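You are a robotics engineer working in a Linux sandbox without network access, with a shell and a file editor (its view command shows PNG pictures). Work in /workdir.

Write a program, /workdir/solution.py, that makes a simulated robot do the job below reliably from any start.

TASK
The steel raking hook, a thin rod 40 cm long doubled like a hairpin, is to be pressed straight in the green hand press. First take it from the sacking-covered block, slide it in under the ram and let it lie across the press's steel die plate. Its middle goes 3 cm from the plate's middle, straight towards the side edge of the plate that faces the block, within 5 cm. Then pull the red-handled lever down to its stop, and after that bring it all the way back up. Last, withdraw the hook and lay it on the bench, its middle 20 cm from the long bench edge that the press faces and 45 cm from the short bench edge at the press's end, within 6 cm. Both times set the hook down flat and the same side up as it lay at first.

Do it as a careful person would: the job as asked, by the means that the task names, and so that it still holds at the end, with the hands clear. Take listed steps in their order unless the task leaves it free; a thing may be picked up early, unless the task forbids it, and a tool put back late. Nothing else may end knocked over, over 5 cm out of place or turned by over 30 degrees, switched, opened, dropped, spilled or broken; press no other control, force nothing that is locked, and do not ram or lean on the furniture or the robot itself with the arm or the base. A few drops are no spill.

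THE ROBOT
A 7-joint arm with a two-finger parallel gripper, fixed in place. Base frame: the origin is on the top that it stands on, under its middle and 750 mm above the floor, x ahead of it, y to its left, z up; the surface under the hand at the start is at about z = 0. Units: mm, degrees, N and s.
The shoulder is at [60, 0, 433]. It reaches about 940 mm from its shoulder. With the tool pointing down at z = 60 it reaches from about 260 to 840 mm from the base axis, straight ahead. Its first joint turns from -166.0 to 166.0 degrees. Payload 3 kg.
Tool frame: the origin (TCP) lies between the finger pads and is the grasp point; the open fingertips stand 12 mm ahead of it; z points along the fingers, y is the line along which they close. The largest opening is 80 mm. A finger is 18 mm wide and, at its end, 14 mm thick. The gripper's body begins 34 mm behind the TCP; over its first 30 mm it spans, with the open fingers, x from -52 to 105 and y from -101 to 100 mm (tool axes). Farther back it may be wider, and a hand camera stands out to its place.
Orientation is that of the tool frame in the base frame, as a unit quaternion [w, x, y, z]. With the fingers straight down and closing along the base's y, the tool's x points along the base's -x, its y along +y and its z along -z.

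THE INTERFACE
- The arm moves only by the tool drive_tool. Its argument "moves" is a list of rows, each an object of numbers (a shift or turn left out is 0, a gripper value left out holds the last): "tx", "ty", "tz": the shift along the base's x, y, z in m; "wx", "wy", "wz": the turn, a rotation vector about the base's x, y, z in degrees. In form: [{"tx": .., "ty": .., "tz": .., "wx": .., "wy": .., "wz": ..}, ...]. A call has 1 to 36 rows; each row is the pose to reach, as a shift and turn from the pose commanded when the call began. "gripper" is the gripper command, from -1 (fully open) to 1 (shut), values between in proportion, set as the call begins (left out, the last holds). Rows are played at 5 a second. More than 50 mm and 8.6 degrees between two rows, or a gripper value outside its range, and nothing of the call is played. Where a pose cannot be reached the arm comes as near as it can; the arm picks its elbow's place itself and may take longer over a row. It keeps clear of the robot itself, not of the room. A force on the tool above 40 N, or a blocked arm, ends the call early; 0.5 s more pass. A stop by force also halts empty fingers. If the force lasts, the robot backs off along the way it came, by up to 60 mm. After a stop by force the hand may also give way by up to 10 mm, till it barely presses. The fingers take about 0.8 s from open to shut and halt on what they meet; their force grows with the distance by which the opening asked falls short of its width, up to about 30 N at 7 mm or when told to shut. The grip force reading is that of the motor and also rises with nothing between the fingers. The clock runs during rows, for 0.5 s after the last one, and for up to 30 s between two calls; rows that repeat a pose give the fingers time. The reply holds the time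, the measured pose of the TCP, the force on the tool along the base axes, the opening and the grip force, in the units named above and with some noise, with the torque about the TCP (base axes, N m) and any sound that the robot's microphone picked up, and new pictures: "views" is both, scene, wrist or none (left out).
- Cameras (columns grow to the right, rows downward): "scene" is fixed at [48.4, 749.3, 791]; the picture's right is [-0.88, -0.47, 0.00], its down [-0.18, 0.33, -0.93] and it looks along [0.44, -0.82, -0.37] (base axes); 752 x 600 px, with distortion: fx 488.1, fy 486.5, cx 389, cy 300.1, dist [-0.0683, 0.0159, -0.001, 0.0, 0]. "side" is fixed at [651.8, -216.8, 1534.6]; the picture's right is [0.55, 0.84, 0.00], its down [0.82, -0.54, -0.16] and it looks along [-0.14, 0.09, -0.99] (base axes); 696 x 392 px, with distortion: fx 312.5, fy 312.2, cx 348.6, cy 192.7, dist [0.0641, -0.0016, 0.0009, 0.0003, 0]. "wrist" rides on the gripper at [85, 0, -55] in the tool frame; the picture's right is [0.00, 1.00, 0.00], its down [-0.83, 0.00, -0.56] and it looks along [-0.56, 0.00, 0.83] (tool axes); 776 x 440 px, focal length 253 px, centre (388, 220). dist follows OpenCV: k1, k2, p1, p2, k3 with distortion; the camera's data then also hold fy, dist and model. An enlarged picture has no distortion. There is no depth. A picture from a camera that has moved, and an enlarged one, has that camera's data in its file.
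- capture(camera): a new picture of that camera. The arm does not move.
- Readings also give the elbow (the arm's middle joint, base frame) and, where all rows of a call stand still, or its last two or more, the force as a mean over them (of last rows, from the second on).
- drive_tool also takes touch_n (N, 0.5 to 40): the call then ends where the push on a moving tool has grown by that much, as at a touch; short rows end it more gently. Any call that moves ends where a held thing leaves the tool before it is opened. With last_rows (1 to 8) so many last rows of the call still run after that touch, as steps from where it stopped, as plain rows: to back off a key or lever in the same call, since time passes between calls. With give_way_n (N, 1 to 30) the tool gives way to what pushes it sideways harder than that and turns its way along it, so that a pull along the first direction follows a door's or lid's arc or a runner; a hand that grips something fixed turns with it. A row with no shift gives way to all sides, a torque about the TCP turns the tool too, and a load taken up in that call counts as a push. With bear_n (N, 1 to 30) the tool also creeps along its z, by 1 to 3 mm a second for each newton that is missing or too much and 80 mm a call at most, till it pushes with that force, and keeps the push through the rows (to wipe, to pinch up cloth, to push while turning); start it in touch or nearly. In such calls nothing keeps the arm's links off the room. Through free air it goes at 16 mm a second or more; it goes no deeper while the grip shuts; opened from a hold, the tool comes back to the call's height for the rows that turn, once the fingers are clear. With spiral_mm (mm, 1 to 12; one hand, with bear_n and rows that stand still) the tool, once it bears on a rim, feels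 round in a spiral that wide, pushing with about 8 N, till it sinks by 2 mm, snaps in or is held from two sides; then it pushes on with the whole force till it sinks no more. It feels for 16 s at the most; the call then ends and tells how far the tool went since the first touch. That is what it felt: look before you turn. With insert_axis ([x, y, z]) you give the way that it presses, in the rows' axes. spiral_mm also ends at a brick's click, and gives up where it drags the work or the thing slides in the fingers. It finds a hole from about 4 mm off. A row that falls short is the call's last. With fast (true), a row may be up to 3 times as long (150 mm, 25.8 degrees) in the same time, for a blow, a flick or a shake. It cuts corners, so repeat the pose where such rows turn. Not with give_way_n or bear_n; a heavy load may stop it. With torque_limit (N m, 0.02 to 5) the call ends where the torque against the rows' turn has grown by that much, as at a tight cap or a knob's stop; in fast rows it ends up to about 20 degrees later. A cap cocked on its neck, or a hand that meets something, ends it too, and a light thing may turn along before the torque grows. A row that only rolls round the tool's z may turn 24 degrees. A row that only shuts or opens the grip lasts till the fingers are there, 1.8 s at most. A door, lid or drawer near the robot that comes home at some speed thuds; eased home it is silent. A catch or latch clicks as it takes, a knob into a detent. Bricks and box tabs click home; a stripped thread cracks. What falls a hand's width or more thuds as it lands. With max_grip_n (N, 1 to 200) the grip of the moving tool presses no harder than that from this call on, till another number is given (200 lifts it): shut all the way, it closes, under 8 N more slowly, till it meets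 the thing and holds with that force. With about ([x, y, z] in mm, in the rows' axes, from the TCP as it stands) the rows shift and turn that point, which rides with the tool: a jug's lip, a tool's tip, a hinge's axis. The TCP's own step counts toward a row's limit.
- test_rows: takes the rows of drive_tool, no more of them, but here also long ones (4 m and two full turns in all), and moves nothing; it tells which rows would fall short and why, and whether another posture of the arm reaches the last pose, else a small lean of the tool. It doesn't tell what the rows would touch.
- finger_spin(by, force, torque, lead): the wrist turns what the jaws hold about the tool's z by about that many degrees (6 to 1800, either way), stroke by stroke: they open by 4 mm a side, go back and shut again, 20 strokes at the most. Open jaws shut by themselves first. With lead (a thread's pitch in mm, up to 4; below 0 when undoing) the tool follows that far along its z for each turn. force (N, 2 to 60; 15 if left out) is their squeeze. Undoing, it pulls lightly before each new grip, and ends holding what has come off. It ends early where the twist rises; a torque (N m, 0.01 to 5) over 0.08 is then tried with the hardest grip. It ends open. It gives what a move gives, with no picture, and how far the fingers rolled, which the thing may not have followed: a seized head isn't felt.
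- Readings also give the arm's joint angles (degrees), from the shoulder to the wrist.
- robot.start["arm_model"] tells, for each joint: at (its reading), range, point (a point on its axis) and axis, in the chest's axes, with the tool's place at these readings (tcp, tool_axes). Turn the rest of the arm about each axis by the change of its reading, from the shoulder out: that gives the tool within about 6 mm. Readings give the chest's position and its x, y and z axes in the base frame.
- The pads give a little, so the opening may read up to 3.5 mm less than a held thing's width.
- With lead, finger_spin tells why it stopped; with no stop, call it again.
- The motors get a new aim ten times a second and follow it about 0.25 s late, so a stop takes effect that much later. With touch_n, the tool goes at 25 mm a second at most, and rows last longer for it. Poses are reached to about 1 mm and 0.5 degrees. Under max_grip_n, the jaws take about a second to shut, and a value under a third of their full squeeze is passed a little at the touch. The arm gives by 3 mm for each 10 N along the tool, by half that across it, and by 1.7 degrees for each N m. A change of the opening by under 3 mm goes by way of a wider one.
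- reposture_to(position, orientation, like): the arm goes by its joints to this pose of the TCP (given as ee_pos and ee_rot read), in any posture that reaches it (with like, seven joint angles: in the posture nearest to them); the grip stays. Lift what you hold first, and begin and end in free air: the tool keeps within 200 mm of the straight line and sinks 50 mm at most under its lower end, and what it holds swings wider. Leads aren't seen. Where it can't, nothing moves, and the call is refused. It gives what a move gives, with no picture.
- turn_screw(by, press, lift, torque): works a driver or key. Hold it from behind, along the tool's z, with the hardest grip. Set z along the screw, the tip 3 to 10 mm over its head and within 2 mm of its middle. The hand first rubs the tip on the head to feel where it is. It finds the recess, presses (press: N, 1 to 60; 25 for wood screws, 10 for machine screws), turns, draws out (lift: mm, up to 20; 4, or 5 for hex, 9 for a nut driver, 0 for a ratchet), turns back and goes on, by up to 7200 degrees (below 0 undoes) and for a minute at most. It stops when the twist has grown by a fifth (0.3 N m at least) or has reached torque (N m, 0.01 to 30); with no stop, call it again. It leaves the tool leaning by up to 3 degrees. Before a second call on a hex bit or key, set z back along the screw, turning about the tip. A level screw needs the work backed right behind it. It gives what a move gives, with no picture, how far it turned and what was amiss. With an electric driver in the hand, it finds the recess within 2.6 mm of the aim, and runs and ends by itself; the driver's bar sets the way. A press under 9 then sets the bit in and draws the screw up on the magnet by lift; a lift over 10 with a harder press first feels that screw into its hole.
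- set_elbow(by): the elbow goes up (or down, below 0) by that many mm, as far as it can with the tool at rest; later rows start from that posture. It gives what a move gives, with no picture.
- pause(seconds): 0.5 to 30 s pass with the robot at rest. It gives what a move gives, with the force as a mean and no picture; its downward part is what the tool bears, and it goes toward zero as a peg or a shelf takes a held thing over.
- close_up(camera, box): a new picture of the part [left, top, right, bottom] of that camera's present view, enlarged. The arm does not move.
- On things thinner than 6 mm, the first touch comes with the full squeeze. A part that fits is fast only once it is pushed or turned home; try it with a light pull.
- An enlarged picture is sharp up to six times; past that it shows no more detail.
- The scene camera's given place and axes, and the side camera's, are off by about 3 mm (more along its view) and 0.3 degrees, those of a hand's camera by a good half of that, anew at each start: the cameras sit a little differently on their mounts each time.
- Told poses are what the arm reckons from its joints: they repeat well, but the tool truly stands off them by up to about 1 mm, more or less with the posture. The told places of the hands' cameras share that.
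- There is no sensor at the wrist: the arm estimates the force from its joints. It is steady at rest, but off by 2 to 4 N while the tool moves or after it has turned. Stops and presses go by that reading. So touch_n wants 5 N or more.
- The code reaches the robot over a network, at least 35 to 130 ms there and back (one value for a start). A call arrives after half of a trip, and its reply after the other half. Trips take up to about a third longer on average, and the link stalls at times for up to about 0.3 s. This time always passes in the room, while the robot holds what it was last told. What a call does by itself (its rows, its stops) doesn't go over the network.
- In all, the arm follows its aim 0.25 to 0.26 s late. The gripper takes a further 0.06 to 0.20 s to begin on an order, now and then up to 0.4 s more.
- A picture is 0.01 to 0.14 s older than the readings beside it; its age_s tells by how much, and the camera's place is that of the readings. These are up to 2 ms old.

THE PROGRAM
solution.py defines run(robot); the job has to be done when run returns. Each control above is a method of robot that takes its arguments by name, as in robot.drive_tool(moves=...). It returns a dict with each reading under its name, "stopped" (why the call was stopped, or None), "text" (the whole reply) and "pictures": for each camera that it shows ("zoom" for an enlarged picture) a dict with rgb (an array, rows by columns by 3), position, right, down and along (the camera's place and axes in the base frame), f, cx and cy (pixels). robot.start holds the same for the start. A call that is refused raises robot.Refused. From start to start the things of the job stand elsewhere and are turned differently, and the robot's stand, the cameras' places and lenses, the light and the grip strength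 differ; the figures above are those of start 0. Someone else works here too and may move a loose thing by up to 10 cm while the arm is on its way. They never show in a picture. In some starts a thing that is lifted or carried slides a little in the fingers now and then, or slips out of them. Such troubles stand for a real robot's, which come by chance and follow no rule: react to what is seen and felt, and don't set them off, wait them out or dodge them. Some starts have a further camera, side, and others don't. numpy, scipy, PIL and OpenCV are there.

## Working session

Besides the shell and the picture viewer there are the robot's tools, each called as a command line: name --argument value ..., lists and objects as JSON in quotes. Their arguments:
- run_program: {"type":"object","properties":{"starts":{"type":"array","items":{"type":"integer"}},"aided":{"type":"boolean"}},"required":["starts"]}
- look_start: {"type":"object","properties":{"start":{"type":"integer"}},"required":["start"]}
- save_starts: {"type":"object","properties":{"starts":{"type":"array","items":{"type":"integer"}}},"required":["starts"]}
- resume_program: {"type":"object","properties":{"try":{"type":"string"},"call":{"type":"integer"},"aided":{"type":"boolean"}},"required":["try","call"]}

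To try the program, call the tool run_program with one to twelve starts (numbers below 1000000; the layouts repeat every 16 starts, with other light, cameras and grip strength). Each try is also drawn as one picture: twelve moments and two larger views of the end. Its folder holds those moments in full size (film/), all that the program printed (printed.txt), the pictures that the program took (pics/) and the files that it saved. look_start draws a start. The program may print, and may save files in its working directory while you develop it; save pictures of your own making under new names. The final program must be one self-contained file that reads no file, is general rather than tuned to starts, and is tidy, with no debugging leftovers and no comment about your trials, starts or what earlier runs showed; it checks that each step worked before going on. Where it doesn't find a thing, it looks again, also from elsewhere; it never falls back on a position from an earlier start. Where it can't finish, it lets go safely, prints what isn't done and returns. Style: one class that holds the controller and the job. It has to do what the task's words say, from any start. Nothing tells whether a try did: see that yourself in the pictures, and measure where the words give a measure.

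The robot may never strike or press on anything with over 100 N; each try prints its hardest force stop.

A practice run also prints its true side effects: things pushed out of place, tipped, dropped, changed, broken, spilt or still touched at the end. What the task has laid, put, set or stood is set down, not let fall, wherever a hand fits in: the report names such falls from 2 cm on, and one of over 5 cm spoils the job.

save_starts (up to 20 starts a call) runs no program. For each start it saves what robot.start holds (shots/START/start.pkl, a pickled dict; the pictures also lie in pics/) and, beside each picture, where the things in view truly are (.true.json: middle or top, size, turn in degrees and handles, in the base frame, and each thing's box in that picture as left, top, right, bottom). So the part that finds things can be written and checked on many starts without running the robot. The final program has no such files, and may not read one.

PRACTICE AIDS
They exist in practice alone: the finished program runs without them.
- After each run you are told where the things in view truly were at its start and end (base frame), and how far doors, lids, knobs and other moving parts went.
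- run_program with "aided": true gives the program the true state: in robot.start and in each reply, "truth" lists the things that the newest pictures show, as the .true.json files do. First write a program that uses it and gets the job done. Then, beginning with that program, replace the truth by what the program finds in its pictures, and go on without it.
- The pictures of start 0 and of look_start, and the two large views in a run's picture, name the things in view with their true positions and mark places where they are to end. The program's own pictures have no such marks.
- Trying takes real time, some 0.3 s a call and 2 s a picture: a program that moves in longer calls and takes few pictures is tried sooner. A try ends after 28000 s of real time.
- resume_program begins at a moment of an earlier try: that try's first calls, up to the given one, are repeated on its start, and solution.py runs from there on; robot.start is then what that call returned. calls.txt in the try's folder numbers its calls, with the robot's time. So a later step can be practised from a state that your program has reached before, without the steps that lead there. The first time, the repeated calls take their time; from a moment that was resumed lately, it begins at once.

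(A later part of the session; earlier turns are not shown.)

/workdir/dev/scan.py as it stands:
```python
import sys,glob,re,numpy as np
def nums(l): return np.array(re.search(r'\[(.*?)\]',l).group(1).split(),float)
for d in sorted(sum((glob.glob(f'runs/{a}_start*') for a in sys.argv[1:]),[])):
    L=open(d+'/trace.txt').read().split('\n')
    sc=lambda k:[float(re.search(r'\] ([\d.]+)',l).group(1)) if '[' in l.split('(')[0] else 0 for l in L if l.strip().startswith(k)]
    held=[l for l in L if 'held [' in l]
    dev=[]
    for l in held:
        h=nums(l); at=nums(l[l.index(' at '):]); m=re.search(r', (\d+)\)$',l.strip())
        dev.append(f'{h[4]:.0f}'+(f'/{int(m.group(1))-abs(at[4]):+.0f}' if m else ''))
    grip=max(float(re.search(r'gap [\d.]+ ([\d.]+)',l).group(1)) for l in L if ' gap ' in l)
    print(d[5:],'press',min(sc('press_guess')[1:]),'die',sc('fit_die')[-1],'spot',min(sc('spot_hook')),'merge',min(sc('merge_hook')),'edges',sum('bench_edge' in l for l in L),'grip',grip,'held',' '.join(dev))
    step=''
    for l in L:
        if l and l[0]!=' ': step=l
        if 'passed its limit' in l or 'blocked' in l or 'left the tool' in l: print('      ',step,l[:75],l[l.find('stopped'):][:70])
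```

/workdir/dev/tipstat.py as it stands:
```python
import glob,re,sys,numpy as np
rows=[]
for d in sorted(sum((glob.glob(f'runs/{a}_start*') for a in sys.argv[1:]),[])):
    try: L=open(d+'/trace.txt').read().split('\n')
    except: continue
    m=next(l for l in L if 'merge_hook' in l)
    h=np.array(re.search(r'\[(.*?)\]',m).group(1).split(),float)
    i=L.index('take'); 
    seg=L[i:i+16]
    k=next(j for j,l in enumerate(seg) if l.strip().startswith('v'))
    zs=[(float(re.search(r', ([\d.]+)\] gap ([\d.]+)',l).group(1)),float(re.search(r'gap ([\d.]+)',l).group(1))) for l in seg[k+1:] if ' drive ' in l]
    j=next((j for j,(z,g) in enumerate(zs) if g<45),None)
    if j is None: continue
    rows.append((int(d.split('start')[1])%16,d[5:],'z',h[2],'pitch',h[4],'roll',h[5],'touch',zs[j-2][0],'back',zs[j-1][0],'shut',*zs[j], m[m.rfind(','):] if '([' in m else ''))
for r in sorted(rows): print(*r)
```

run_program --starts '[77,90,91,92,93,94,95,96,97,98,99,100]'

```text
start 77: the program ran to its end; ended at 303 s after 143 calls; force stops 0; side effects: none; picture: runs/037_start77/film.png
truly, at the start (base frame, mm): raking hook middle [524.0, 248.0, 188.0], turned -43.0 degrees; press die top [799.0, -247.0, 62.0], turned -45.0 degrees; press lever middle [929.0, -211.0, 456.0], turned to -0.0 degrees (shut 0.0, open 85.0); bench's press end top [516.0, -474.0, 0.0], turned -45.0 degrees
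truly, at the end (base frame, mm): raking hook middle [549.0, -445.0, 3.0], turned -43.0 degrees; press die top [799.0, -247.0, 62.0], turned -45.0 degrees; press lever middle [929.0, -211.0, 456.0], turned to -0.0 degrees (shut 0.0, open 85.0); bench's press end top [516.0, -474.0, 0.0], turned -45.0 degrees; press ram middle [799.0, -247.0, 281.0], slid to 0.0 (shut 0.0, open 86.0)
truly, parts that move: press lever turns from 0 (shut) to 85 (open) degrees: -0 at the start, -0 to 81.6 on the way, -0 at the end; press ram slides from 0 (shut) to 86 (open) mm: -0 at the start, -0 to 82.6 on the way, 0 at the end
hook lies across the die plate, 1 mm from its place
lever pulled by 82 degrees and brought back up
hook lies on the bench, 2 mm from its place
done

start 90: the program ran to its end; ended at 400 s after 187 calls; force stops 0; side effects: none; picture: runs/037_start90/film.png
truly, at the start (base frame, mm): raking hook middle [534.0, 201.0, 188.0], turned -36.0 degrees; press die top [799.0, -247.0, 62.0], turned -45.0 degrees; press lever middle [929.0, -211.0, 456.0], turned to -0.0 degrees (shut 0.0, open 85.0); bench's press end top [516.0, -474.0, 0.0], turned -45.0 degrees
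truly, at the end (base frame, mm): raking hook middle [549.0, -442.0, 3.0], turned -43.0 degrees; press die top [799.0, -247.0, 62.0], turned -45.0 degrees; press lever middle [929.0, -211.0, 456.0], turned to -0.0 degrees (shut 0.0, open 85.0); bench's press end top [516.0, -474.0, 0.0], turned -45.0 degrees; press ram middle [799.0, -247.0, 281.0], slid to 0.0 (shut 0.0, open 86.0)
truly, parts that move: press lever turns from 0 (shut) to 85 (open) degrees: -0 at the start, -0 to 81.8 on the way, -0 at the end; press ram slides from 0 (shut) to 86 (open) mm: -0 at the start, -0 to 82.8 on the way, 0 at the end; hinge's free leaf turns from 178 (shut) to 0 (open) degrees: -0 at the start, -0 to -0 on the way, -0 at the end; hinge's free leaf turns from 178 (shut) to 0 (open) degrees: -0 at the start, -0 to -0 on the way, -0 at the end; hinge's free leaf turns from 178 (shut) to 0 (open) degrees: -0 at the start, -0 to -0 on the way, -0 at the end
load_press: the hook hangs askew in the fingers
hook lies across the die plate, 2 mm from its place
lever pulled by 81 degrees and brought back up
hook lies on the bench, 2 mm from its place
done

start 91: the program ran to its end; ended at 297 s after 143 calls; force stops 0; side effects: none; picture: runs/037_start91/film.png
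truly, at the start (base frame, mm): raking hook middle [503.0, 190.0, 188.0], turned -42.0 degrees; press die top [799.0, -247.0, 62.0], turned -45.0 degrees; press lever middle [929.0, -211.0, 456.0], turned to -0.0 degrees (shut 0.0, open 85.0); bench's press end top [516.0, -474.0, 0.0], turned -45.0 degrees
truly, at the end (base frame, mm): raking hook middle [548.0, -437.0, 3.0], turned -43.0 degrees; press die top [799.0, -247.0, 62.0], turned -45.0 degrees; press lever middle [929.0, -211.0, 456.0], turned to -0.0 degrees (shut 0.0, open 85.0); bench's press end top [516.0, -474.0, 0.0], turned -45.0 degrees; press ram middle [799.0, -247.0, 281.0], slid to 0.0 (shut 0.0, open 86.0)
truly, parts that move: press lever turns from 0 (shut) to 85 (open) degrees: -0 at the start, -0 to 81.8 on the way, -0 at the end; press ram slides from 0 (shut) to 86 (open) mm: -0 at the start, -0 to 82.7 on the way, 0 at the end; hinge's free leaf turns from 178 (shut) to 0 (open) degrees: -0 at the start, -0 to -0 on the way, -0 at the end
hook lies across the die plate, 1 mm from its place
lever pulled by 82 degrees and brought back up
hook lies on the bench, 1 mm from its place
done

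start 92: the program ran to its end; ended at 298 s after 144 calls; force stops 0; side effects: none; picture: runs/037_start92/film.png
truly, at the start (base frame, mm): raking hook middle [463.0, 229.0, 188.0], turned -40.0 degrees; press die top [799.0, -247.0, 62.0], turned -45.0 degrees; press lever middle [929.0, -211.0, 456.0], turned to -0.0 degrees (shut 0.0, open 85.0); bench's press end top [516.0, -474.0, 0.0], turned -45.0 degrees
truly, at the end (base frame, mm): raking hook middle [547.0, -437.0, 3.0], turned -44.0 degrees; press die top [799.0, -247.0, 62.0], turned -45.0 degrees; press lever middle [929.0, -211.0, 456.0], turned to -0.0 degrees (shut 0.0, open 85.0); bench's press end top [516.0, -474.0, 0.0], turned -45.0 degrees; press ram middle [799.0, -247.0, 281.0], slid to 0.0 (shut 0.0, open 86.0)
truly, parts that move: press lever turns from 0 (shut) to 85 (open) degrees: -0 at the start, -0 to 81.5 on the way, -0 at the end; press ram slides from 0 (shut) to 86 (open) mm: -0 at the start, -0 to 82.4 on the way, 0 at the end; hinge's free leaf turns from 178 (shut) to 0 (open) degrees: -0 at the start, -0 to -0 on the way, -0 at the end; hinge's free leaf turns from 178 (shut) to 0 (open) degrees: -0 at the start, -0 to -0 on the way, -0 at the end; hinge's free leaf turns from 178 (shut) to 0 (open) degrees: -0 at the start, -0 to -0 on the way, -0 at the end
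hook lies across the die plate, 1 mm from its place
lever pulled by 81 degrees and brought back up
hook lies on the bench, 3 mm from its place
done

start 93: the program ran to its end; ended at 328 s after 161 calls; force stops 0; side effects: none; picture: runs/037_start93/film.png
truly, at the start (base frame, mm): raking hook middle [524.0, 248.0, 188.0], turned -43.0 degrees; press die top [799.0, -247.0, 62.0], turned -45.0 degrees; press lever middle [929.0, -211.0, 456.0], turned to -0.0 degrees (shut 0.0, open 85.0); bench's press end top [516.0, -474.0, 0.0], turned -45.0 degrees
truly, at the end (base frame, mm): raking hook middle [548.0, -442.0, 3.0], turned -43.0 degrees; press die top [799.0, -247.0, 62.0], turned -45.0 degrees; press lever middle [929.0, -211.0, 456.0], turned to -0.0 degrees (shut 0.0, open 85.0); bench's press end top [516.0, -474.0, 0.0], turned -45.0 degrees; press ram middle [799.0, -247.0, 281.0], slid to 0.0 (shut 0.0, open 86.0)
truly, parts that move: press lever turns from 0 (shut) to 85 (open) degrees: -0 at the start, -0 to 81.8 on the way, -0 at the end; press ram slides from 0 (shut) to 86 (open) mm: -0 at the start, -0 to 82.7 on the way, 0 at the end
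load_press: stopped in row 15: the held thing left the tool; the commanded pose is now the measured one
hook lies across the die plate, 1 mm from its place
lever pulled by 82 degrees and brought back up
hook lies on the bench, 1 mm from its place
not confirmed: which side is up; the hook slipped from the fingers, and its sides look alike
done

start 94: the program ran to its end; ended at 297 s after 143 calls; force stops 0; side effects: none; picture: runs/037_start94/film.png
truly, at the start (base frame, mm): raking hook middle [503.0, 190.0, 188.0], turned -42.0 degrees; press die top [799.0, -247.0, 62.0], turned -45.0 degrees; press lever middle [929.0, -211.0, 456.0], turned to -0.0 degrees (shut 0.0, open 85.0); bench's press end top [516.0, -474.0, 0.0], turned -45.0 degrees
truly, at the end (base frame, mm): raking hook middle [552.0, -444.0, 3.0], turned -43.0 degrees; press die top [799.0, -247.0, 62.0], turned -45.0 degrees; press lever middle [929.0, -211.0, 456.0], turned to -0.0 degrees (shut 0.0, open 85.0); bench's press end top [516.0, -474.0, 0.0], turned -45.0 degrees; press ram middle [799.0, -247.0, 281.0], slid to 0.0 (shut 0.0, open 86.0)
truly, parts that move: press lever turns from 0 (shut) to 85 (open) degrees: -0 at the start, -0 to 81.7 on the way, -0 at the end; press ram slides from 0 (shut) to 86 (open) mm: -0 at the start, -0 to 82.7 on the way, 0 at the end; hinge's free leaf turns from 178 (shut) to 0 (open) degrees: -0 at the start, -0 to -0 on the way, -0 at the end
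hook lies across the die plate, 1 mm from its place
lever pulled by 82 degrees and brought back up
hook lies on the bench, 1 mm from its place
done

start 95: the program ran to its end; ended at 300 s after 145 calls; force stops 0; side effects: none; picture: runs/037_start95/film.png
truly, at the start (base frame, mm): raking hook middle [533.0, 245.0, 188.0], turned -32.0 degrees; press die top [799.0, -247.0, 62.0], turned -45.0 degrees; press lever middle [929.0, -211.0, 456.0], turned to -0.0 degrees (shut 0.0, open 85.0); bench's press end top [516.0, -474.0, 0.0], turned -45.0 degrees
truly, at the end (base frame, mm): raking hook middle [546.0, -442.0, 3.0], turned -44.0 degrees; press die top [799.0, -247.0, 62.0], turned -45.0 degrees; press lever middle [929.0, -211.0, 456.0], turned to -0.0 degrees (shut 0.0, open 85.0); bench's press end top [516.0, -474.0, 0.0], turned -45.0 degrees; press ram middle [799.0, -247.0, 281.0], slid to 0.0 (shut 0.0, open 86.0)
truly, parts that move: press lever turns from 0 (shut) to 85 (open) degrees: -0 at the start, -0 to 81.7 on the way, -0 at the end; press ram slides from 0 (shut) to 86 (open) mm: -0 at the start, -0 to 82.7 on the way, 0 at the end; hinge's free leaf turns from 178 (shut) to 0 (open) degrees: -0 at the start, -0 to -0 on the way, -0 at the end; hinge's free leaf turns from 178 (shut) to 0 (open) degrees: -0 at the start, -0 to -0 on the way, -0 at the end; hinge's free leaf turns from 178 (shut) to 0 (open) degrees: -0 at the start, -0 to -0 on the way, -0 at the end
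hook lies across the die plate, 2 mm from its place
lever pulled by 82 degrees and brought back up
hook lies on the bench, 2 mm from its place
done

start 96: the program ran to its end; ended at 307 s after 144 calls; force stops 0; side effects: none; picture: runs/037_start96/film.png
truly, at the start (base frame, mm): raking hook middle [532.0, 199.0, 188.0], turned -24.0 degrees; press die top [799.0, -247.0, 62.0], turned -45.0 degrees; press lever middle [929.0, -211.0, 456.0], turned to -0.0 degrees (shut 0.0, open 85.0); bench's press end top [516.0, -474.0, 0.0], turned -45.0 degrees
truly, at the end (base frame, mm): raking hook middle [550.0, -442.0, 3.0], turned -43.0 degrees; press die top [799.0, -247.0, 62.0], turned -45.0 degrees; press lever middle [929.0, -211.0, 456.0], turned to -0.0 degrees (shut 0.0, open 85.0); bench's press end top [516.0, -474.0, 0.0], turned -45.0 degrees; press ram middle [799.0, -247.0, 281.0], slid to 0.0 (shut 0.0, open 86.0)
truly, parts that move: press lever turns from 0 (shut) to 85 (open) degrees: -0 at the start, -0 to 82 on the way, -0 at the end; press ram slides from 0 (shut) to 86 (open) mm: -0 at the start, -0 to 82.9 on the way, 0 at the end; hinge's free leaf turns from 178 (shut) to 0 (open) degrees: -0 at the start, -0 to -0 on the way, -0 at the end; hinge's free leaf turns from 178 (shut) to 0 (open) degrees: -0 at the start, -0 to -0 on the way, -0 at the end; hinge's free leaf turns from 178 (shut) to 0 (open) degrees: -0 at the start, -0 to -0 on the way, -0 at the end
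hook lies across the die plate, 1 mm from its place
lever pulled by 82 degrees and brought back up
hook lies on the bench, 1 mm from its place
done

start 97: the program ran to its end; ended at 300 s after 143 calls; force stops 0; side effects: none; picture: runs/037_start97/film.png
truly, at the start (base frame, mm): raking hook middle [585.0, 250.0, 188.0], turned -43.0 degrees; press die top [799.0, -247.0, 62.0], turned -45.0 degrees; press lever middle [929.0, -211.0, 456.0], turned to -0.0 degrees (shut 0.0, open 85.0); bench's press end top [516.0, -474.0, 0.0], turned -45.0 degrees
truly, at the end (base frame, mm): raking hook middle [546.0, -434.0, 3.0], turned -44.0 degrees; press die top [799.0, -247.0, 62.0], turned -45.0 degrees; press lever middle [929.0, -211.0, 456.0], turned to -0.0 degrees (shut 0.0, open 85.0); bench's press end top [516.0, -474.0, 0.0], turned -45.0 degrees; press ram middle [799.0, -247.0, 281.0], slid to 0.0 (shut 0.0, open 86.0)
truly, parts that move: press lever turns from 0 (shut) to 85 (open) degrees: -0 at the start, -0 to 81.9 on the way, -0 at the end; press ram slides from 0 (shut) to 86 (open) mm: -0 at the start, -0 to 82.8 on the way, 0 at the end; hinge's free leaf turns from 178 (shut) to 0 (open) degrees: -0 at the start, -0 to -0 on the way, -0 at the end; hinge's free leaf turns from 178 (shut) to 0 (open) degrees: -0 at the start, -0 to -0 on the way, -0 at the end; hinge's free leaf turns from 178 (shut) to 0 (open) degrees: -0 at the start, -0 to -0 on the way, -0 at the end
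hook lies across the die plate, 1 mm from its place
lever pulled by 82 degrees and brought back up
hook lies on the bench, 4 mm from its place
done

start 98: the program ran to its end; ended at 296 s after 144 calls; force stops 0; side effects: none; picture: runs/037_start98/film.png
truly, at the start (base frame, mm): raking hook middle [498.0, 234.0, 188.0], turned -57.0 degrees; press die top [799.0, -247.0, 62.0], turned -45.0 degrees; press lever middle [929.0, -211.0, 456.0], turned to -0.0 degrees (shut 0.0, open 85.0); bench's press end top [516.0, -474.0, 0.0], turned -45.0 degrees
truly, at the end (base frame, mm): raking hook middle [552.0, -444.0, 3.0], turned -43.0 degrees; press die top [799.0, -247.0, 62.0], turned -45.0 degrees; press lever middle [929.0, -211.0, 456.0], turned to -0.0 degrees (shut 0.0, open 85.0); bench's press end top [516.0, -474.0, 0.0], turned -45.0 degrees; press ram middle [799.0, -247.0, 281.0], slid to 0.0 (shut 0.0, open 86.0)
truly, parts that move: press lever turns from 0 (shut) to 85 (open) degrees: -0 at the start, -0 to 81.8 on the way, -0 at the end; press ram slides from 0 (shut) to 86 (open) mm: -0 at the start, -0 to 82.8 on the way, 0 at the end; hinge's free leaf turns from 178 (shut) to 0 (open) degrees: -0 at the start, -0 to -0 on the way, -0 at the end; hinge's free leaf turns from 178 (shut) to 0 (open) degrees: -0 at the start, -0 to -0 on the way, -0 at the end; hinge's free leaf turns from 178 (shut) to 0 (open) degrees: -0 at the start, -0 to -0 on the way, -0 at the end
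hook lies across the die plate, 5 mm from its place
lever pulled by 82 degrees and brought back up
hook lies on the bench, 3 mm from its place
done

start 99: the program ran to its end; ended at 298 s after 145 calls; force stops 0; side effects: none; picture: runs/037_start99/film.png
truly, at the start (base frame, mm): raking hook middle [523.0, 199.0, 188.0], turned -40.0 degrees; press die top [799.0, -247.0, 62.0], turned -45.0 degrees; press lever middle [929.0, -211.0, 456.0], turned to -0.0 degrees (shut 0.0, open 85.0); bench's press end top [516.0, -474.0, 0.0], turned -45.0 degrees
truly, at the end (base frame, mm): raking hook middle [551.0, -442.0, 3.0], turned -43.0 degrees; press die top [799.0, -247.0, 62.0], turned -45.0 degrees; press lever middle [929.0, -211.0, 456.0], turned to -0.0 degrees (shut 0.0, open 85.0); bench's press end top [516.0, -474.0, 0.0], turned -45.0 degrees; press ram middle [799.0, -247.0, 281.0], slid to 0.0 (shut 0.0, open 86.0)
truly, parts that move: press lever turns from 0 (shut) to 85 (open) degrees: -0 at the start, -0 to 81.9 on the way, -0 at the end; press ram slides from 0 (shut) to 86 (open) mm: -0 at the start, -0 to 82.9 on the way, 0 at the end; hinge's free leaf turns from 178 (shut) to 0 (open) degrees: -0 at the start, -0 to -0 on the way, -0 at the end; hinge's free leaf turns from 178 (shut) to 0 (open) degrees: -0 at the start, -0 to -0 on the way, -0 at the end; hinge's free leaf turns from 178 (shut) to 0 (open) degrees: -0 at the start, -0 to -0 on the way, -0 at the end
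hook lies across the die plate, 1 mm from its place
lever pulled by 82 degrees and brought back up
hook lies on the bench, 3 mm from its place
done

start 100: the program ran to its end; ended at 293 s after 143 calls; force stops 0; side effects: none; picture: runs/037_start100/film.png
truly, at the start (base frame, mm): raking hook middle [457.0, 208.0, 188.0], turned -51.0 degrees; press die top [799.0, -247.0, 62.0], turned -45.0 degrees; press lever middle [929.0, -211.0, 456.0], turned to -0.0 degrees (shut 0.0, open 85.0); bench's press end top [516.0, -474.0, 0.0], turned -45.0 degrees
truly, at the end (base frame, mm): raking hook middle [544.0, -441.0, 3.0], turned -43.0 degrees; press die top [799.0, -247.0, 62.0], turned -45.0 degrees; press lever middle [929.0, -211.0, 456.0], turned to -0.0 degrees (shut 0.0, open 85.0); bench's press end top [516.0, -474.0, 0.0], turned -45.0 degrees; press ram middle [799.0, -247.0, 281.0], slid to 0.0 (shut 0.0, open 86.0)
truly, parts that move: press lever turns from 0 (shut) to 85 (open) degrees: -0 at the start, -0 to 81.9 on the way, -0 at the end; press ram slides from 0 (shut) to 86 (open) mm: -0 at the start, -0 to 82.9 on the way, 0 at the end; hinge's free leaf turns from 178 (shut) to 0 (open) degrees: -0 at the start, -0 to -0 on the way, -0 at the end; hinge's free leaf turns from 178 (shut) to 0 (open) degrees: -0 at the start, -0 to -0 on the way, -0 at the end; hinge's free leaf turns from 178 (shut) to 0 (open) degrees: -0 at the start, -0 to -0 on the way, -0 at the end
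hook lies across the die plate, 1 mm from its place
lever pulled by 82 degrees and brought back up
hook lies on the bench, 3 mm from its place
done
```

```bash
cd /workdir; python dev/scan.py 037; python dev/tipstat.py 037; echo; grep -n -E "^[a-z]|held|merge" runs/037_start90/trace.txt | cut -c1-130 | head -40
```

```text
037_start100 press 0.75 die 0.77 spot 0.94 merge 0.89 edges 2 grip 25.3 held -0 0 0 1 1 -0
037_start77 press 0.79 die 0.81 spot 0.94 merge 0.89 edges 2 grip 31.8 held -1 -1 -0 1 1 0
037_start90 press 0.67 die 0.76 spot 0.5 merge 0.1 edges 2 grip 22.9 held -8 0 0 1 -0 0
037_start91 press 0.71 die 0.74 spot 0.89 merge 0.89 edges 2 grip 35.5 held 0 -0 1 2 1 1
037_start92 press 0.64 die 0.7 spot 0.94 merge 0.94 edges 2 grip 27.7 held 1 0 1 2 1 0
037_start93 press 0.74 die 0.77 spot 0.91 merge 0.91 edges 2 grip 38.4 held -0 0 1 1 0 1
       take    #39 drive 75.9 [609.1, 119.9, 202.4] gap 0.0 29.5 F [0.6, 0.0, 1.2] el 6 stopped in row 15: the held thing left the tool; the command 
037_start94 press 0.76 die 0.78 spot 0.97 merge 0.97 edges 2 grip 38.7 held -0 -1 -1 -0 1 0
037_start95 press 0.7 die 0.74 spot 0.91 merge 0.91 edges 2 grip 40.3 held 1 -1 0 0 1 0
037_start96 press 0.74 die 0.77 spot 0.96 merge 0.94 edges 2 grip 35.5 held -0 1 1 1 1 0
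037_start97 press 0.67 die 0.72 spot 0.86 merge 0.86 edges 2 grip 40.2 held 0 0 0 1 1 1
037_start98 press 0.73 die 0.71 spot 0.77 merge 0.89 edges 2 grip 42.7 held 0 0 0 -1 2 2
037_start99 press 0.76 die 0.72 spot 0.94 merge 0.94 edges 2 grip 25.3 held -1 -1 -3 -3 1 0
0 037_start96 z 188.3 pitch -0.5 roll -0.1 touch 197.4 back 198.5 shut 198.3 31.5 
1 037_start97 z 185.3 pitch -0.3 roll 0.0 touch 197.5 back 198.6 shut 197.9 31.6 
2 037_start98 z 188.9 pitch -0.8 roll -0.1 touch 197.1 back 198.4 shut 198.4 31.6 
3 037_start99 z 189.3 pitch -0.4 roll 1.1 touch 198.0 back 199.2 shut 199.1 31.6 
4 037_start100 z 186.2 pitch -0.4 roll -0.7 touch 197.2 back 198.0 shut 197.6 31.8 
10 037_start90 z 185.8 pitch -0.2 roll -0.0 touch 197.6 back 198.6 shut 198.4 31.9 
11 037_start91 z 185.9 pitch -0.7 roll 0.1 touch 197.2 back 198.4 shut 198.3 31.5 
12 037_start92 z 183.4 pitch -0.7 roll 1.0 touch 197.7 back 198.6 shut 198.5 31.7 
13 037_start77 z 189.3 pitch -0.5 roll 0.2 touch 197.5 back 198.1 shut 197.6 31.9 
13 037_start93 z 188.1 pitch -0.3 roll 0.5 touch 197.4 back 198.1 shut 197.6 31.7 
14 037_start94 z 188.3 pitch -0.7 roll 0.4 touch 197.5 back 198.7 shut 198.4 32.0 
15 037_start95 z 185.8 pitch -0.1 roll 0.2 touch 197.3 back 198.3 shut 197.4 31.7 

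15:find_bench_goal
23:find_hook
34:   merge_hook [527.1 197.6 185.8 -37.7  -0.2  -0. ] 1.0 None
35:fetch
36:slide_to_ledge
37:find_block_corner
38:block_front
48:take
60:take_at_ledge
65:watch_held
69:   held [-18.5  -1.   -3.5  -0.1  -7.8   0. ] at [609.3 109.  225.2 -45.3  -7.9  -0.2] None
72:watch_held
77:let_go
88:find_hook
96:   merge_hook [ 325.6 -313.8  239.6  135.6   -1.5   -7.2] 0.1 None
100:   merge_hook [ 646.8 -218.6  347.  -179.9   -9.5   21.8] 0.13 None
101:   merge_hook [ 691.  -217.6  308.3  179.8   -4.4   -3. ] 0.13 None
118:   merge_hook [ 515.2 -208.8    0.8  -45.6   -0.2    0.3] 1.0 None
119:fetch
120:take
132:watch_held
134:   held [ 3.  -1.9 -9.   0.1  0.3 -0. ] at [ 513.3 -210.2   85.4  -45.7   -5.7   -0. ] None
136:rest_on_die
137:watch_held
139:   held [ 3.  -2.1 -9.   0.2  0.2 -0. ] at [ 578.3 -270.8   85.5  -45.3   -6.2   -0.1] None
141:watch_held
143:   held [ 3.  -1.9 -9.   0.2  0.7 -0. ] at [ 699.6 -150.4   86.4  -44.9   -5.7    0. ] None
149:find_hook
157:   merge_hook [ 699.5 -151.5   49.7  -45.2  -14.6   -0.1] 1.0 None
158:slide_in
159:take
170:find_hook
178:   merge_hook [ 775.9 -230.    63.7  -45.1   -0.1    0.1] 1.0 None
179:work_lever
188:swing_lever
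193:swing_lever
204:find_hook
211:   merge_hook [ 776.1 -230.2   63.4  -45.2   -0.1   -0.3] 1.0 None
212:find_hook
219:   merge_hook [ 776.  -230.2   63.7  -45.2   -0.1   -0.1] 1.0 None
```

```bash
cd /workdir; awk '/^take$/{f=1} f{print; n++} n>48{exit}' runs/037_start93/trace.txt | cut -c1-190
```

```text
take
   #30 drive 56.6 [517.1, 248.6, 266.3] gap 60.2 0.0 F [-1.6, -0.3, -0.3] el 728 [ -5  12  33 133 -11  37  81]  
   #31 drive 58.0 [517.9, 247.9, 317.5] gap 60.2 0.0 F [-1.2, 0.3, 0.1] el 742 [ -6   5  35 132  -4  43  75]  
   #32 drive 60.5 [517.6, 248.6, 266.3] gap 60.2 0.0 F [0.6, 0.0, 0.0] el 728 [ -7  12  35 133 -12  37  82]  
   v12 look
   #34 drive 63.2 [517.2, 248.3, 217.6] gap 60.2 0.1 F [-1.1, -0.6, 0.5] el 709 [ -4  19  31 133 -18  32  86]  
   #35 drive 67.5 [517.7, 247.8, 197.4] gap 60.0 0.0 F [0.3, 0.2, -0.6] el 700 [ -2  22  29 133 -21  30  88] stopped in row 18: the force on the tool changed by as much  
   #36 drive 68.7 [517.8, 247.8, 197.4] gap 60.2 0.1 F [0.0, 0.5, 1.2] el 700 [ -2  22  29 133 -21  30  88] stopped in row 4: the force on the tool changed by as much a 
   #37 drive 69.5 [517.9, 247.7, 198.1] gap 60.2 0.1 F [-0.4, 0.6, 0.5] el 700 [ -2  22  29 133 -21  30  88]  
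   #38 drive 72.1 [517.7, 247.7, 197.6] gap 31.7 37.7 F [-0.2, 0.7, 0.8] el 700 [ -2  22  29 133 -21  30  88]  
   #39 drive 75.9 [609.1, 119.9, 202.4] gap 0.0 29.5 F [0.6, 0.0, 1.2] el 686 [-13  26  24 124 -18  34  70] stopped in row 15: the held thing left the tool; the command 
let_go
   #40 drive 78.1 [608.5, 120.4, 202.4] gap 0.0 29.4 F [0.7, 0.0, 0.3] el 686 [-13  26  24 124 -18  34  70]  
   #41 drive 80.2 [608.6, 120.4, 202.4] gap 60.2 0.0 F [0.8, -0.2, 0.2] el 686 [-13  26  24 124 -18  34  70]  
   #42 drive 81.2 [608.2, 120.7, 268.0] gap 60.2 0.1 F [-1.1, 0.9, 0.7] el 713 [-15  17  28 124 -12  41  65]  
find_hook
   #43 drive 82.6 [608.8, 120.6, 393.4] gap 60.2 0.3 F [0.3, 0.1, -0.5] el 741 [-17   5  30 119  -3  57  59]  
   #44 drive 84.4 [581.3, 252.4, 393.9] gap 60.2 0.1 F [-0.8, -0.8, 0.2] el 735 [ -6   9  34 115  -6  58  88]  
   v13 look
   spot_hook [-7.6 14.2 -2.2 -0.9 -0.3  0.1] 0.94 None
   #46 drive 87.2 [477.0, 144.6, 392.7] gap 60.2 0.1 F [0.9, 0.6, 0.0] el 756 [-11 -18  29 142  11  55  41]  
   v14 look
   spot_hook [-7.  13.2 -4.7 -0.7  0.1  0.2] 0.97 None
   merge_hook [615.4 132.4 188.4 -45.4  -0.3  -0.2] 0.94 None
fetch
slide_to_ledge
take
   #48 drive 90.6 [613.8, 134.6, 267.5] gap 60.2 0.2 F [-0.1, 0.8, 0.2] el 709 [-12  19  26 122 -13  42  68]  
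   #49 drive 92.0 [612.2, 134.1, 317.2] gap 60.2 0.0 F [-0.6, 0.7, -1.1] el 725 [-13  13  28 121  -9  48  66]  
   #50 drive 94.6 [613.7, 135.1, 267.6] gap 60.2 0.1 F [1.0, -0.2, 0.5] el 709 [-13  19  28 122 -14  42  68]  
   v15 look
   #52 drive 97.2 [613.3, 134.7, 218.2] gap 60.2 0.1 F [0.5, -0.7, 0.7] el 690 [-11  24  25 123 -17  36  71]  
   #53 drive 101.5 [613.6, 134.3, 197.5] gap 60.2 0.1 F [-0.1, 0.0, 0.1] el 680 [-10  27  23 123 -19  34  72] stopped in row 18: the force on the tool changed by as much  
   #54 drive 102.7 [613.6, 134.3, 197.5] gap 60.2 0.9 F [-0.1, -0.7, 1.2] el 680 [-10  27  23 123 -19  34  72] stopped in row 3: the force on the tool changed by as much a 
   #55 drive 103.5 [613.4, 134.5, 198.7] gap 60.2 0.0 F [-0.3, -0.1, 0.2] el 681 [-10  27  23 123 -19  34  72]  
   #56 drive 106.1 [613.4, 134.5, 198.7] gap 31.7 37.7 F [-0.3, 0.2, 0.0] el 681 [-10  27  23 123 -19  34  72]  
   #57 drive 107.2 [610.6, 116.3, 199.6] gap 31.7 38.0 F [-0.8, -0.8, -1.2] el 685 [-12  26  23 124 -18  33  70]  
   #58 drive 109.2 [610.5, 116.5, 199.4] gap 59.5 0.0 F [-0.9, -0.8, -0.6] el 685 [-12  26  23 124 -18  33  70]  
take_at_ledge
   #59 drive 110.6 [625.1, 100.9, 202.2] gap 59.5 0.0 F [-0.9, 1.0, 0.7] el 681 [-13  27  22 122 -18  34  68]  
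   #60 drive 112.2 [625.3, 101.4, 189.8] gap 59.5 0.1 F [0.1, -1.2, 0.7] el 675 [-12  28  22 122 -19  33  68]  
   #61 drive 114.8 [625.3, 101.4, 189.8] gap 30.5 37.8 F [0.1, -1.1, 0.5] el 675 [-12  28  22 122 -19  33  68]  
   #62 drive 115.9 [625.6, 101.1, 220.0] gap 30.5 38.4 F [0.1, -0.4, -1.7] el 689 [-13  25  23 122 -16  36  66]  
watch_held
   v16 look
   held [-17.9  -0.2  -1.2   0.   -0.1  -0. ] at [612.9 113.7 218.8 -45.3  -0.2   0. ] None
   #64 drive 116.8 [625.8, 101.2, 219.5] gap 30.5 37.6 F [0.2, -0.7, -0.9] el 688 [-13  25  23 122 -16  37  66]  
   #65 drive 120.2 [472.0, -161.3, 220.9] gap 30.5 38.3 F [0.3, -1.4, -0.9] el 739 [-38   6  16 148  -4  26  27]  
watch_held
```

```bash
cd /workdir; sed -n 48,135p runs/037_start90/trace.txt | cut -c1-170; ls runs/037_start90/pics | grep png | tr '\n' ' '
```

```text
take
   #30 drive 57.3 [523.8, 199.6, 264.7] gap 59.6 0.1 F [-1.0, -1.3, 0.0] el 734 [  6   8  17 136  -5  36  64]  
   #31 drive 58.7 [525.0, 199.6, 314.4] gap 59.6 0.0 F [-1.8, -2.4, 1.7] el 745 [  6   2  18 134  -1  44  62]  
   #32 drive 61.2 [525.3, 199.1, 265.4] gap 59.6 0.1 F [0.9, -1.3, 0.8] el 734 [  6   8  17 136  -5  36  64]  
   v12 look
   #34 drive 64.0 [524.6, 199.5, 215.7] gap 59.6 0.1 F [-0.1, 2.7, 0.9] el 717 [  7  15  15 136  -8  30  66]  
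   #35 drive 68.0 [525.1, 200.2, 197.3] gap 59.6 0.0 F [0.3, -2.3, -1.8] el 709 [  8  18  14 136 -10  27  68] stopped in row 17: the force on the tool changed by as much 
   #36 drive 69.2 [524.5, 199.9, 197.6] gap 59.6 0.0 F [-0.8, 1.0, -0.2] el 710 [  8  18  14 136 -10  27  68] stopped in row 3: the force on the tool changed by as much a
   #37 drive 70.1 [524.5, 200.0, 198.6] gap 59.6 0.1 F [-0.8, 1.2, -0.7] el 710 [  8  18  14 136 -10  27  68]  
   #38 drive 72.7 [524.4, 199.9, 198.4] gap 31.9 22.3 F [-0.6, 0.6, -0.3] el 710 [  8  18  14 136 -10  28  68]  
   #39 drive 75.7 [608.3, 111.7, 199.0] gap 31.9 22.4 F [-0.9, -0.2, -2.1] el 690 [  2  24  10 125  -8  32  62]  
   #40 drive 77.7 [608.4, 111.6, 199.1] gap 60.1 0.0 F [-0.8, -0.6, -0.8] el 690 [  2  24  10 125  -8  32  62]  
take_at_ledge
   #41 drive 79.1 [624.0, 96.8, 202.8] gap 60.1 0.1 F [-0.7, 1.9, 0.8] el 686 [  0  25   9 122  -7  33  60]  
   #42 drive 80.7 [623.4, 96.2, 189.0] gap 60.1 0.0 F [-0.6, -2.6, 1.4] el 680 [  0  26   9 122  -7  32  60]  
   #43 drive 83.3 [623.5, 95.8, 189.1] gap 35.2 21.8 F [0.7, -3.5, 1.0] el 680 [  0  26   9 122  -7  32  59]  
   #44 drive 84.5 [623.2, 96.4, 218.5] gap 35.2 22.0 F [-0.4, -0.2, -0.6] el 693 [  0  23   9 123  -7  35  60]  
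watch_held
   v13 look
   #46 drive 86.0 [623.0, 96.6, 228.7] gap 35.2 22.9 F [0.5, -1.1, -2.3] el 697 [  0  22  10 123  -6  36  59]  
   v14 look
   held [-18.5  -1.   -3.5  -0.1  -7.8   0. ] at [609.3 109.  225.2 -45.3  -7.9  -0.2] None
   #48 drive 87.2 [623.9, 96.0, 225.7] gap 35.2 21.8 F [0.9, -2.1, -4.6] el 690 [ -4  24  13 119   2  42  52]  
   #49 drive 90.3 [472.2, -162.1, 225.8] gap 35.2 22.5 F [1.5, -1.2, -1.6] el 736 [-24   7   1 143   4  37  20]  
watch_held
   v15 look
   #51 drive 91.7 [472.4, -161.6, 236.1] gap 35.2 21.2 F [-0.5, 0.6, -1.8] el 739 [-23   6   1 143   4  38  20]  
   v16 look
   #53 drive 93.3 [472.1, -161.4, 246.2] gap 35.2 22.1 F [1.3, 0.4, -0.8] el 742 [-23   4   1 143   4  40  20]  
let_go
   #54 drive 95.5 [472.1, -161.4, 246.0] gap 35.2 22.0 F [1.3, 0.3, -0.8] el 742 [-23   4   1 143   4  40  20]  
   #55 drive 103.3 [472.7, -162.3, 196.0] gap 35.2 22.3 F [-0.7, 0.6, -1.3] el 726 [-23  12   1 143   5  32  19]  
   #56 drive 111.2 [472.1, -161.0, 146.4] gap 35.2 22.2 F [-0.4, -0.2, -1.2] el 703 [-25  20   3 142   4  25  20]  
   #57 drive 119.0 [471.8, -160.9, 95.0] gap 35.2 21.4 F [0.9, -1.2, -0.4] el 671 [-25  29   3 140   4  19  19]  
   #58 drive 126.8 [472.2, -161.6, 45.3] gap 35.2 21.8 F [0.2, 1.2, -1.7] el 634 [-25  37   3 136   4  14  19]  
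   #59 drive 132.5 [472.7, -161.9, 13.8] gap 35.2 21.7 F [-0.6, 0.5, 0.9] el 608 [-25  43   3 134   4  10  19] stopped in row 25: the force on the tool changed by as much
   #60 drive 133.8 [472.3, -161.8, 13.8] gap 35.2 21.3 F [0.4, 0.4, 0.6] el 608 [-25  43   3 134   4  10  18] stopped in row 4: the force on the tool changed by as much a
   #61 drive 134.6 [471.2, -162.4, 14.3] gap 35.2 22.0 F [-0.6, 0.5, -0.9] el 609 [-25  43   3 134   4  11  18]  
   #62 drive 136.4 [472.2, -161.6, 14.2] gap 60.3 0.1 F [-0.7, 0.0, -0.7] el 609 [-25  43   3 134   4  11  19]  
   #63 drive 138.5 [471.3, -161.9, 266.1] gap 60.3 0.1 F [-1.6, -1.7, -2.6] el 747 [-24   1   2 143   4  43  20]  
find_hook
   #64 drive 140.1 [471.3, -161.3, 445.4] gap 60.3 0.0 F [-1.4, -0.9, -1.1] el 760 [-23 -15   1 131   3  71  22]  
   #65 drive 141.7 [431.0, -14.2, 445.3] gap 60.3 0.1 F [-1.1, -0.4, 0.5] el 741 [-19 -33  15 148   9  65  50]  
   v17 look
   spot_hook [ 302.6  282.9  -19.8 -160.7   -0.1   -0. ] 0.87 None
   #67 drive 144.8 [347.1, -128.5, 445.5] gap 60.3 0.0 F [-0.5, 1.9, -1.2] el 717 [-20 -44  -4 156  -2  69   9]  
   v18 look
   spot_hook [  33.3 -216.5  -20.1 -178.1    0.    -0.2] 0.57 None
   merge_hook [ 325.6 -313.8  239.6  135.6   -1.5   -7.2] 0.1 None
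   #69 drive 147.4 [285.5, -235.9, 445.2] gap 60.3 0.0 F [-1.8, -0.2, -1.5] el 714 [-24 -44 -20 154 -15  69 -23]  
   v19 look
   spot_hook [ 213.1  118.8   52.1 -134.9    0.    -0.2] 0.7 None
   merge_hook [ 646.8 -218.6  347.  -179.9   -9.5   21.8] 0.13 None
   merge_hook [ 691.  -217.6  308.3  179.8   -4.4   -3. ] 0.13 None
   #71 drive 151.6 [512.9, 67.2, 445.0] gap 60.3 0.1 F [-1.6, -2.9, -0.5] el 756 [-20 -18  27 134   9  63  82]  
   v20 look
   spot_hook [250.8 297.6   6.5   5.6  -0.1  -0.1] 0.54 None
   #73 drive 154.6 [377.0, -67.0, 445.2] gap 60.3 0.0 F [-1.7, -1.7, -1.1] el 722 [-18 -42   5 154   4  68  30]  
   v21 look
   spot_hook [-48.5  17.8  34.4 179.9  -0.1   0.3] 0.5 None
   #75 drive 157.0 [377.4, -67.3, 540.1] gap 60.3 0.1 F [-0.4, -1.5, -1.4] el 720 [-18 -43   5 141   3  82  30]  
   #76 drive 158.6 [334.4, -108.6, 560.2] gap 60.3 0.1 F [-2.3, 0.4, 0.4] el 704 [-13 -48  -6 141  -4  87   1]  
   v22 look
   spot_hook [ 515.9 -210.5    4.3  -45.5    0.3    0.3] 1.0 None
   #78 drive 162.9 [489.1, -75.6, 245.4] gap 60.3 0.0 F [0.2, -0.7, 2.0] el 747 [-19   1   9 150   0  29  50]  
   v23 look
   spot_hook [-2.3  2.   0.4 -0.3  0.2 -0.1] 1.0 None
   #80 drive 165.8 [381.5, -181.6, 245.5] gap 60.3 0.0 F [-1.4, 0.6, -2.2] el 758 [-26  -9  -4 162  -1  26   3]  
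   v24 look
   spot_hook [-1.2 -0.3 -0.5  0.1  0.1  0.2] 1.0 None
   merge_hook [ 515.2 -208.8    0.8  -45.6   -0.2    0.3] 1.0 None
fetch
take
   #82 drive 168.3 [513.5, -206.2, 265.1] gap 60.3 0.0 F [-2.4, -0.6, -1.5] el 737 [-23   7  -1 138   1  35  20]  
   #83 repos 170.3 [513.4, -206.4, 265.2] gap 60.3 0.0 F [-0.8, -0.2, 0.0] el 735 [-68   9  42 138 -11  36  28]  
   #84 drive 172.6 [513.3, -205.8, 129.1] gap 60.3 0.1 F [-0.7, -1.6, -1.3] el 668 [-54  30  25 134 -35  22  46]  
   #85 drive 175.2 [512.9, -206.8, 80.0] gap 60.3 0.1 F [-2.4, 2.2, 0.7] el 636 [-48  38  18 130 -40  17  50]  
   v25 look
   #87 drive 177.9 [513.2, -206.9, 31.1] gap 60.3 0.1 F [1.7, -0.4, 0.2] el 599 [-43  45  12 126 -43  12  53]  
   #88 drive 181.8 [514.0, -206.9, 12.5] gap 60.3 0.1 F [0.7, -1.1, -0.6] el 584 [-42  48  10 124 -43  11  54] stopped in row 16: the force on the tool changed by as much
   #89 drive 183.1 [513.8, -207.1, 12.5] gap 60.3 0.0 F [0.0, -0.6, 0.4] el 584 [-42  48  10 124 -43  11  54] stopped in row 3: the force on the tool changed by as much a
   #90 drive 183.9 [513.7, -206.9, 13.8] gap 60.3 0.0 F [-0.3, 0.2, 0.6] el 585 [-42  48  10 124 -43  11  54]  
   #91 drive 186.5 [513.7, -206.7, 13.7] gap 31.9 21.9 F [-0.4, 0.2, 0.7] el 585 [-42  48  10 124 -43  11  53]  
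   #92 drive 189.3 [512.0, -206.0, 94.1] gap 31.9 22.0 F [-1.2, 1.9, -1.2] el 650 [-40  34   9 134 -44   9  56]  
watch_held
   v26 look
   held [ 3.  -1.9 -9.   0.1  0.3 -0. ] at [ 513.3 -210.2   85.4  -45.7   -5.7   -0. ] None
   #94 drive 191.3 [577.0, -266.5, 94.1] gap 31.9 21.9 F [0.3, -0.2, 0.5] el 616 [-46  42  16 118 -39  19  47]  
000_scene.png 000_side.png 000_wrist.png 002_wrist.png 005_wrist.png 007_wrist.png 008_zoom.png 010_wrist.png 011_zoom.png 014_wrist.png 016_wrist.png 020_wrist.png 022_wrist.png 025_wrist.png 041_wrist.png 057_wrist.png 060_wrist.png 063_wrist.png 066_wrist.png 086_wrist.png 088_wrist.png 090_wrist.png 093_wrist.png 095_wrist.png 098_wrist.png 101_wrist.png 103_wrist.png 109_wrist.png 117_wrist.png 119_wrist.png 122_wrist.png 131_wrist.png 133_wrist.png 138_wrist.png 149_wrist.png 151_wrist.png 155_wrist.png 171_wrist.png 175_wrist.png 177_wrist.png 179_wrist.png 181_wrist.png 187_wrist.png 197_wrist.png 199_wrist.png 204_wrist.png 210_wrist.png 213_wrist.png 221_wrist.png 224_wrist.png 
```

```bash
cd /workdir; python - <<'EOF'
from PIL import Image
import numpy as np
d='runs/037_start90/pics/'
ims=[np.array(Image.open(d+f'{n:03d}_wrist.png').convert('RGB')) for n in (41,57,60,63)]
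Image.fromarray(np.vstack([np.hstack(ims[:2]),np.hstack(ims[2:])])).save('pics/s90.png')
EOF
ls runs/037_start90/film; sed -n 30,48p runs/037_start90/trace.txt | cut -c1-150; grep -n corner runs/037_start*/trace.txt | grep '\[' | cut -c1-80
```

```text
00_0s.png
01_25s.png
02_53s.png
03_69s.png
04_92s.png
05_119s.png
06_152s.png
07_182s.png
08_225s.png
09_275s.png
10_357s.png
11_400s.png
   spot_hook [-3.3  2.8  0.7 -0.2  0.3 -0.2] 1.0 None
   #20 drive 32.0 [391.1, 204.8, 387.6] gap 80.1 0.1 F [0.7, -3.3, 0.4] el 754 [ 23 -25   9 151   5  54  51]  
   v11 look
   spot_hook [-2.1  1.  -0.8  0.1  0.2  0.4] 1.0 None
   merge_hook [527.1 197.6 185.8 -37.7  -0.2  -0. ] 1.0 None
fetch
slide_to_ledge
find_block_corner
block_front
   #22 drive 36.4 [757.9, 91.3, 232.8] gap 0.0 16.7 F [2.0, -3.4, 0.7] el 621 [ 9 40 -1 89  1 50 52]  
   #23 repos 37.6 [758.2, 91.4, 232.8] gap 0.0 16.9 F [1.8, -2.5, 0.1] el 618 [ -2  41  11  89 -10  51  58]  
   #24 drive 40.2 [757.0, 90.7, 181.3] gap 0.0 16.2 F [0.1, -1.2, 1.2] el 596 [ -1  46  10  89 -10  46  59]  
   #25 drive 48.1 [706.4, 141.3, 182.2] gap 0.0 16.3 F [1.5, -0.2, -1.0] el 627 [  2  39  11 101 -10  41  64]  
   #26 drive 52.2 [686.4, 162.6, 181.6] gap 0.0 16.7 F [0.2, 2.0, -0.9] el 636 [  4  37  11 105 -10  39  66] stopped in row 18: the force on the tool 
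   #27 drive 53.4 [686.4, 162.5, 181.6] gap 0.0 16.8 F [0.5, -0.4, -0.5] el 636 [  4  37  11 105 -10  39  66] stopped in row 3: the force on the tool 
   #28 drive 54.2 [691.2, 156.9, 180.3] gap 0.0 16.8 F [-0.5, 0.0, -0.1] el 633 [  4  38  11 104 -10  39  66]  
   #29 drive 55.2 [691.8, 156.4, 241.1] gap 0.0 16.5 F [-0.6, -0.2, 0.5] el 661 [  3  31  12 104  -9  45  65]  
   corner [-379.9   51.4]
take
runs/037_start100/trace.txt:47:   corner [-380.2   54.8]
runs/037_start77/trace.txt:47:   corner [-380.9   50.3]
runs/037_start90/trace.txt:47:   corner [-379.9   51.4]
runs/037_start91/trace.txt:47:   corner [-380.7   50.6]
runs/037_start92/trace.txt:47:   corner [-381.2   50.6]
runs/037_start93/trace.txt:47:   corner [-380.7   54.3]
runs/037_start94/trace.txt:47:   corner [-379.9   51.2]
runs/037_start95/trace.txt:48:   corner [-378.4   54.3]
runs/037_start96/trace.txt:47:   corner [-382.2   51.9]
runs/037_start97/trace.txt:47:   corner [-381.2   53.6]
runs/037_start98/trace.txt:47:   corner [-381.6   50.3]
runs/037_start99/trace.txt:48:   corner [-381.4   52.9]
```

View /workdir/pics/s90.png

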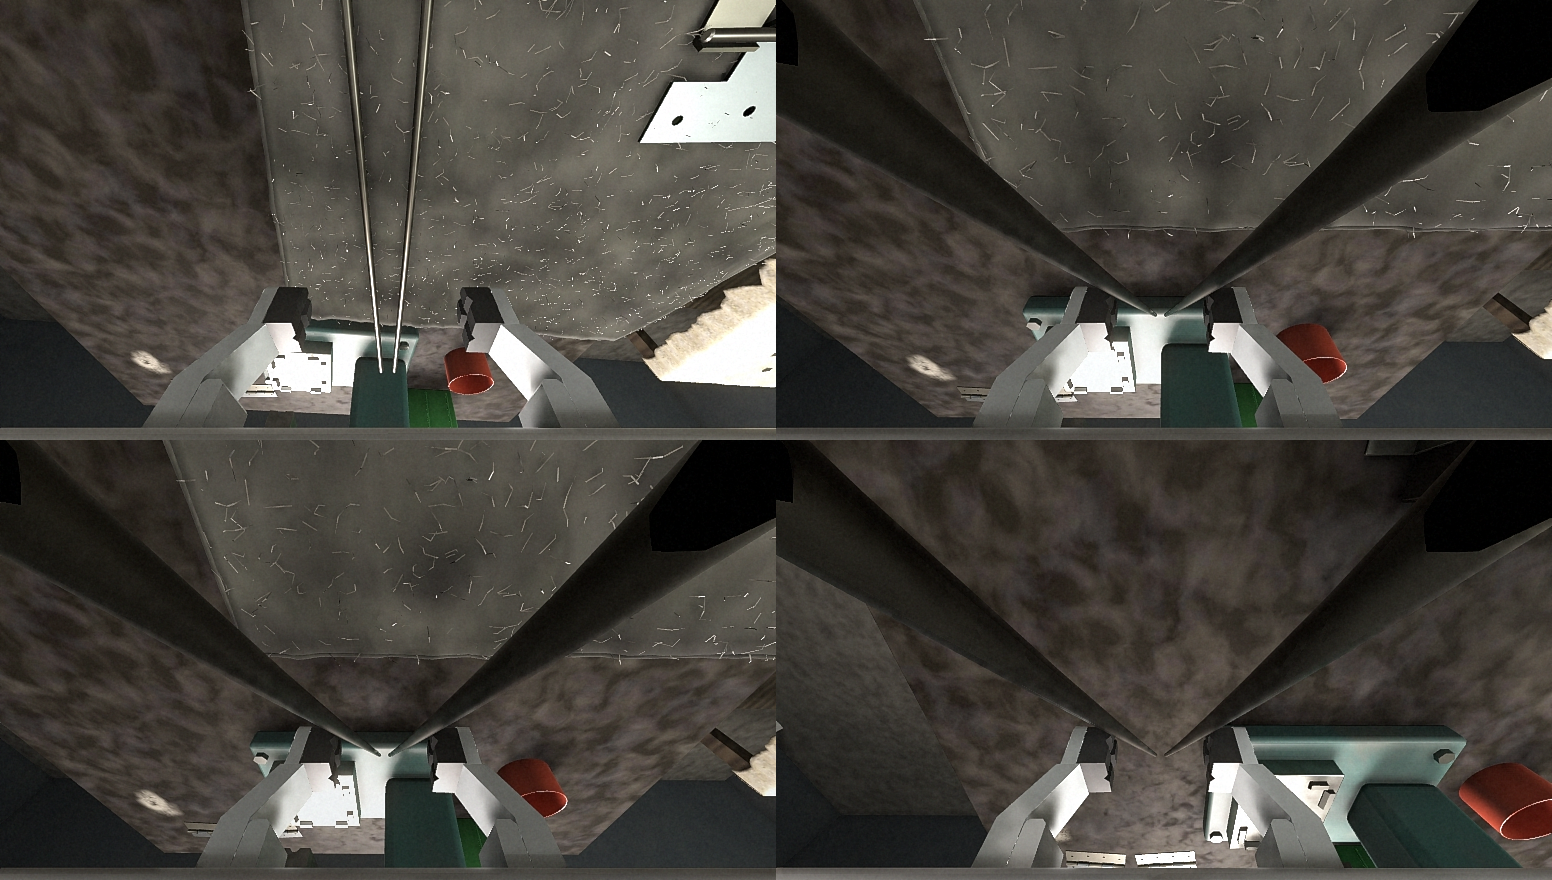

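```bash
cd /workdir; sed -n 36,45p runs/037_start90/calls.txt; cat > solution.py <<'EOF'
import numpy as np
def tr(robot, tag):
    r = robot.capture(camera="wrist")
    t = next((t for t in r["truth"] if t["name"] == "raking hook"), None)
    if t is None:
        r = robot.capture(camera="scene")
        t = next((t for t in r["truth"] if t["name"] == "raking hook"), None)
    P = lambda p: np.round([(p[0]-799)*.70711-(p[1]+247)*.70711, (p[0]-799)*.70711+(p[1]+247)*.70711, p[2]], 1)
    print(tag, r["t"], "tcp", P(r["ee_pos"]), "gap", r["finger_gap"], "hook", t and (P(t["centre"]), t["yaw"], t.get("tilt")))
def run(robot):
    tr(robot, "held")
    robot.drive_tool(moves=[{}]*5, gripper=-0.5)
    tr(robot, "open")
    robot.pause(seconds=1.5)
    tr(robot, "later")
EOF
```

```text
36 69.2 s drive_tool
37 70.1 s drive_tool
38 72.7 s drive_tool
39 75.7 s drive_tool
40 77.7 s drive_tool
41 79.1 s drive_tool
42 80.7 s drive_tool
43 83.3 s drive_tool
44 84.5 s drive_tool
45 84.7 s capture
```

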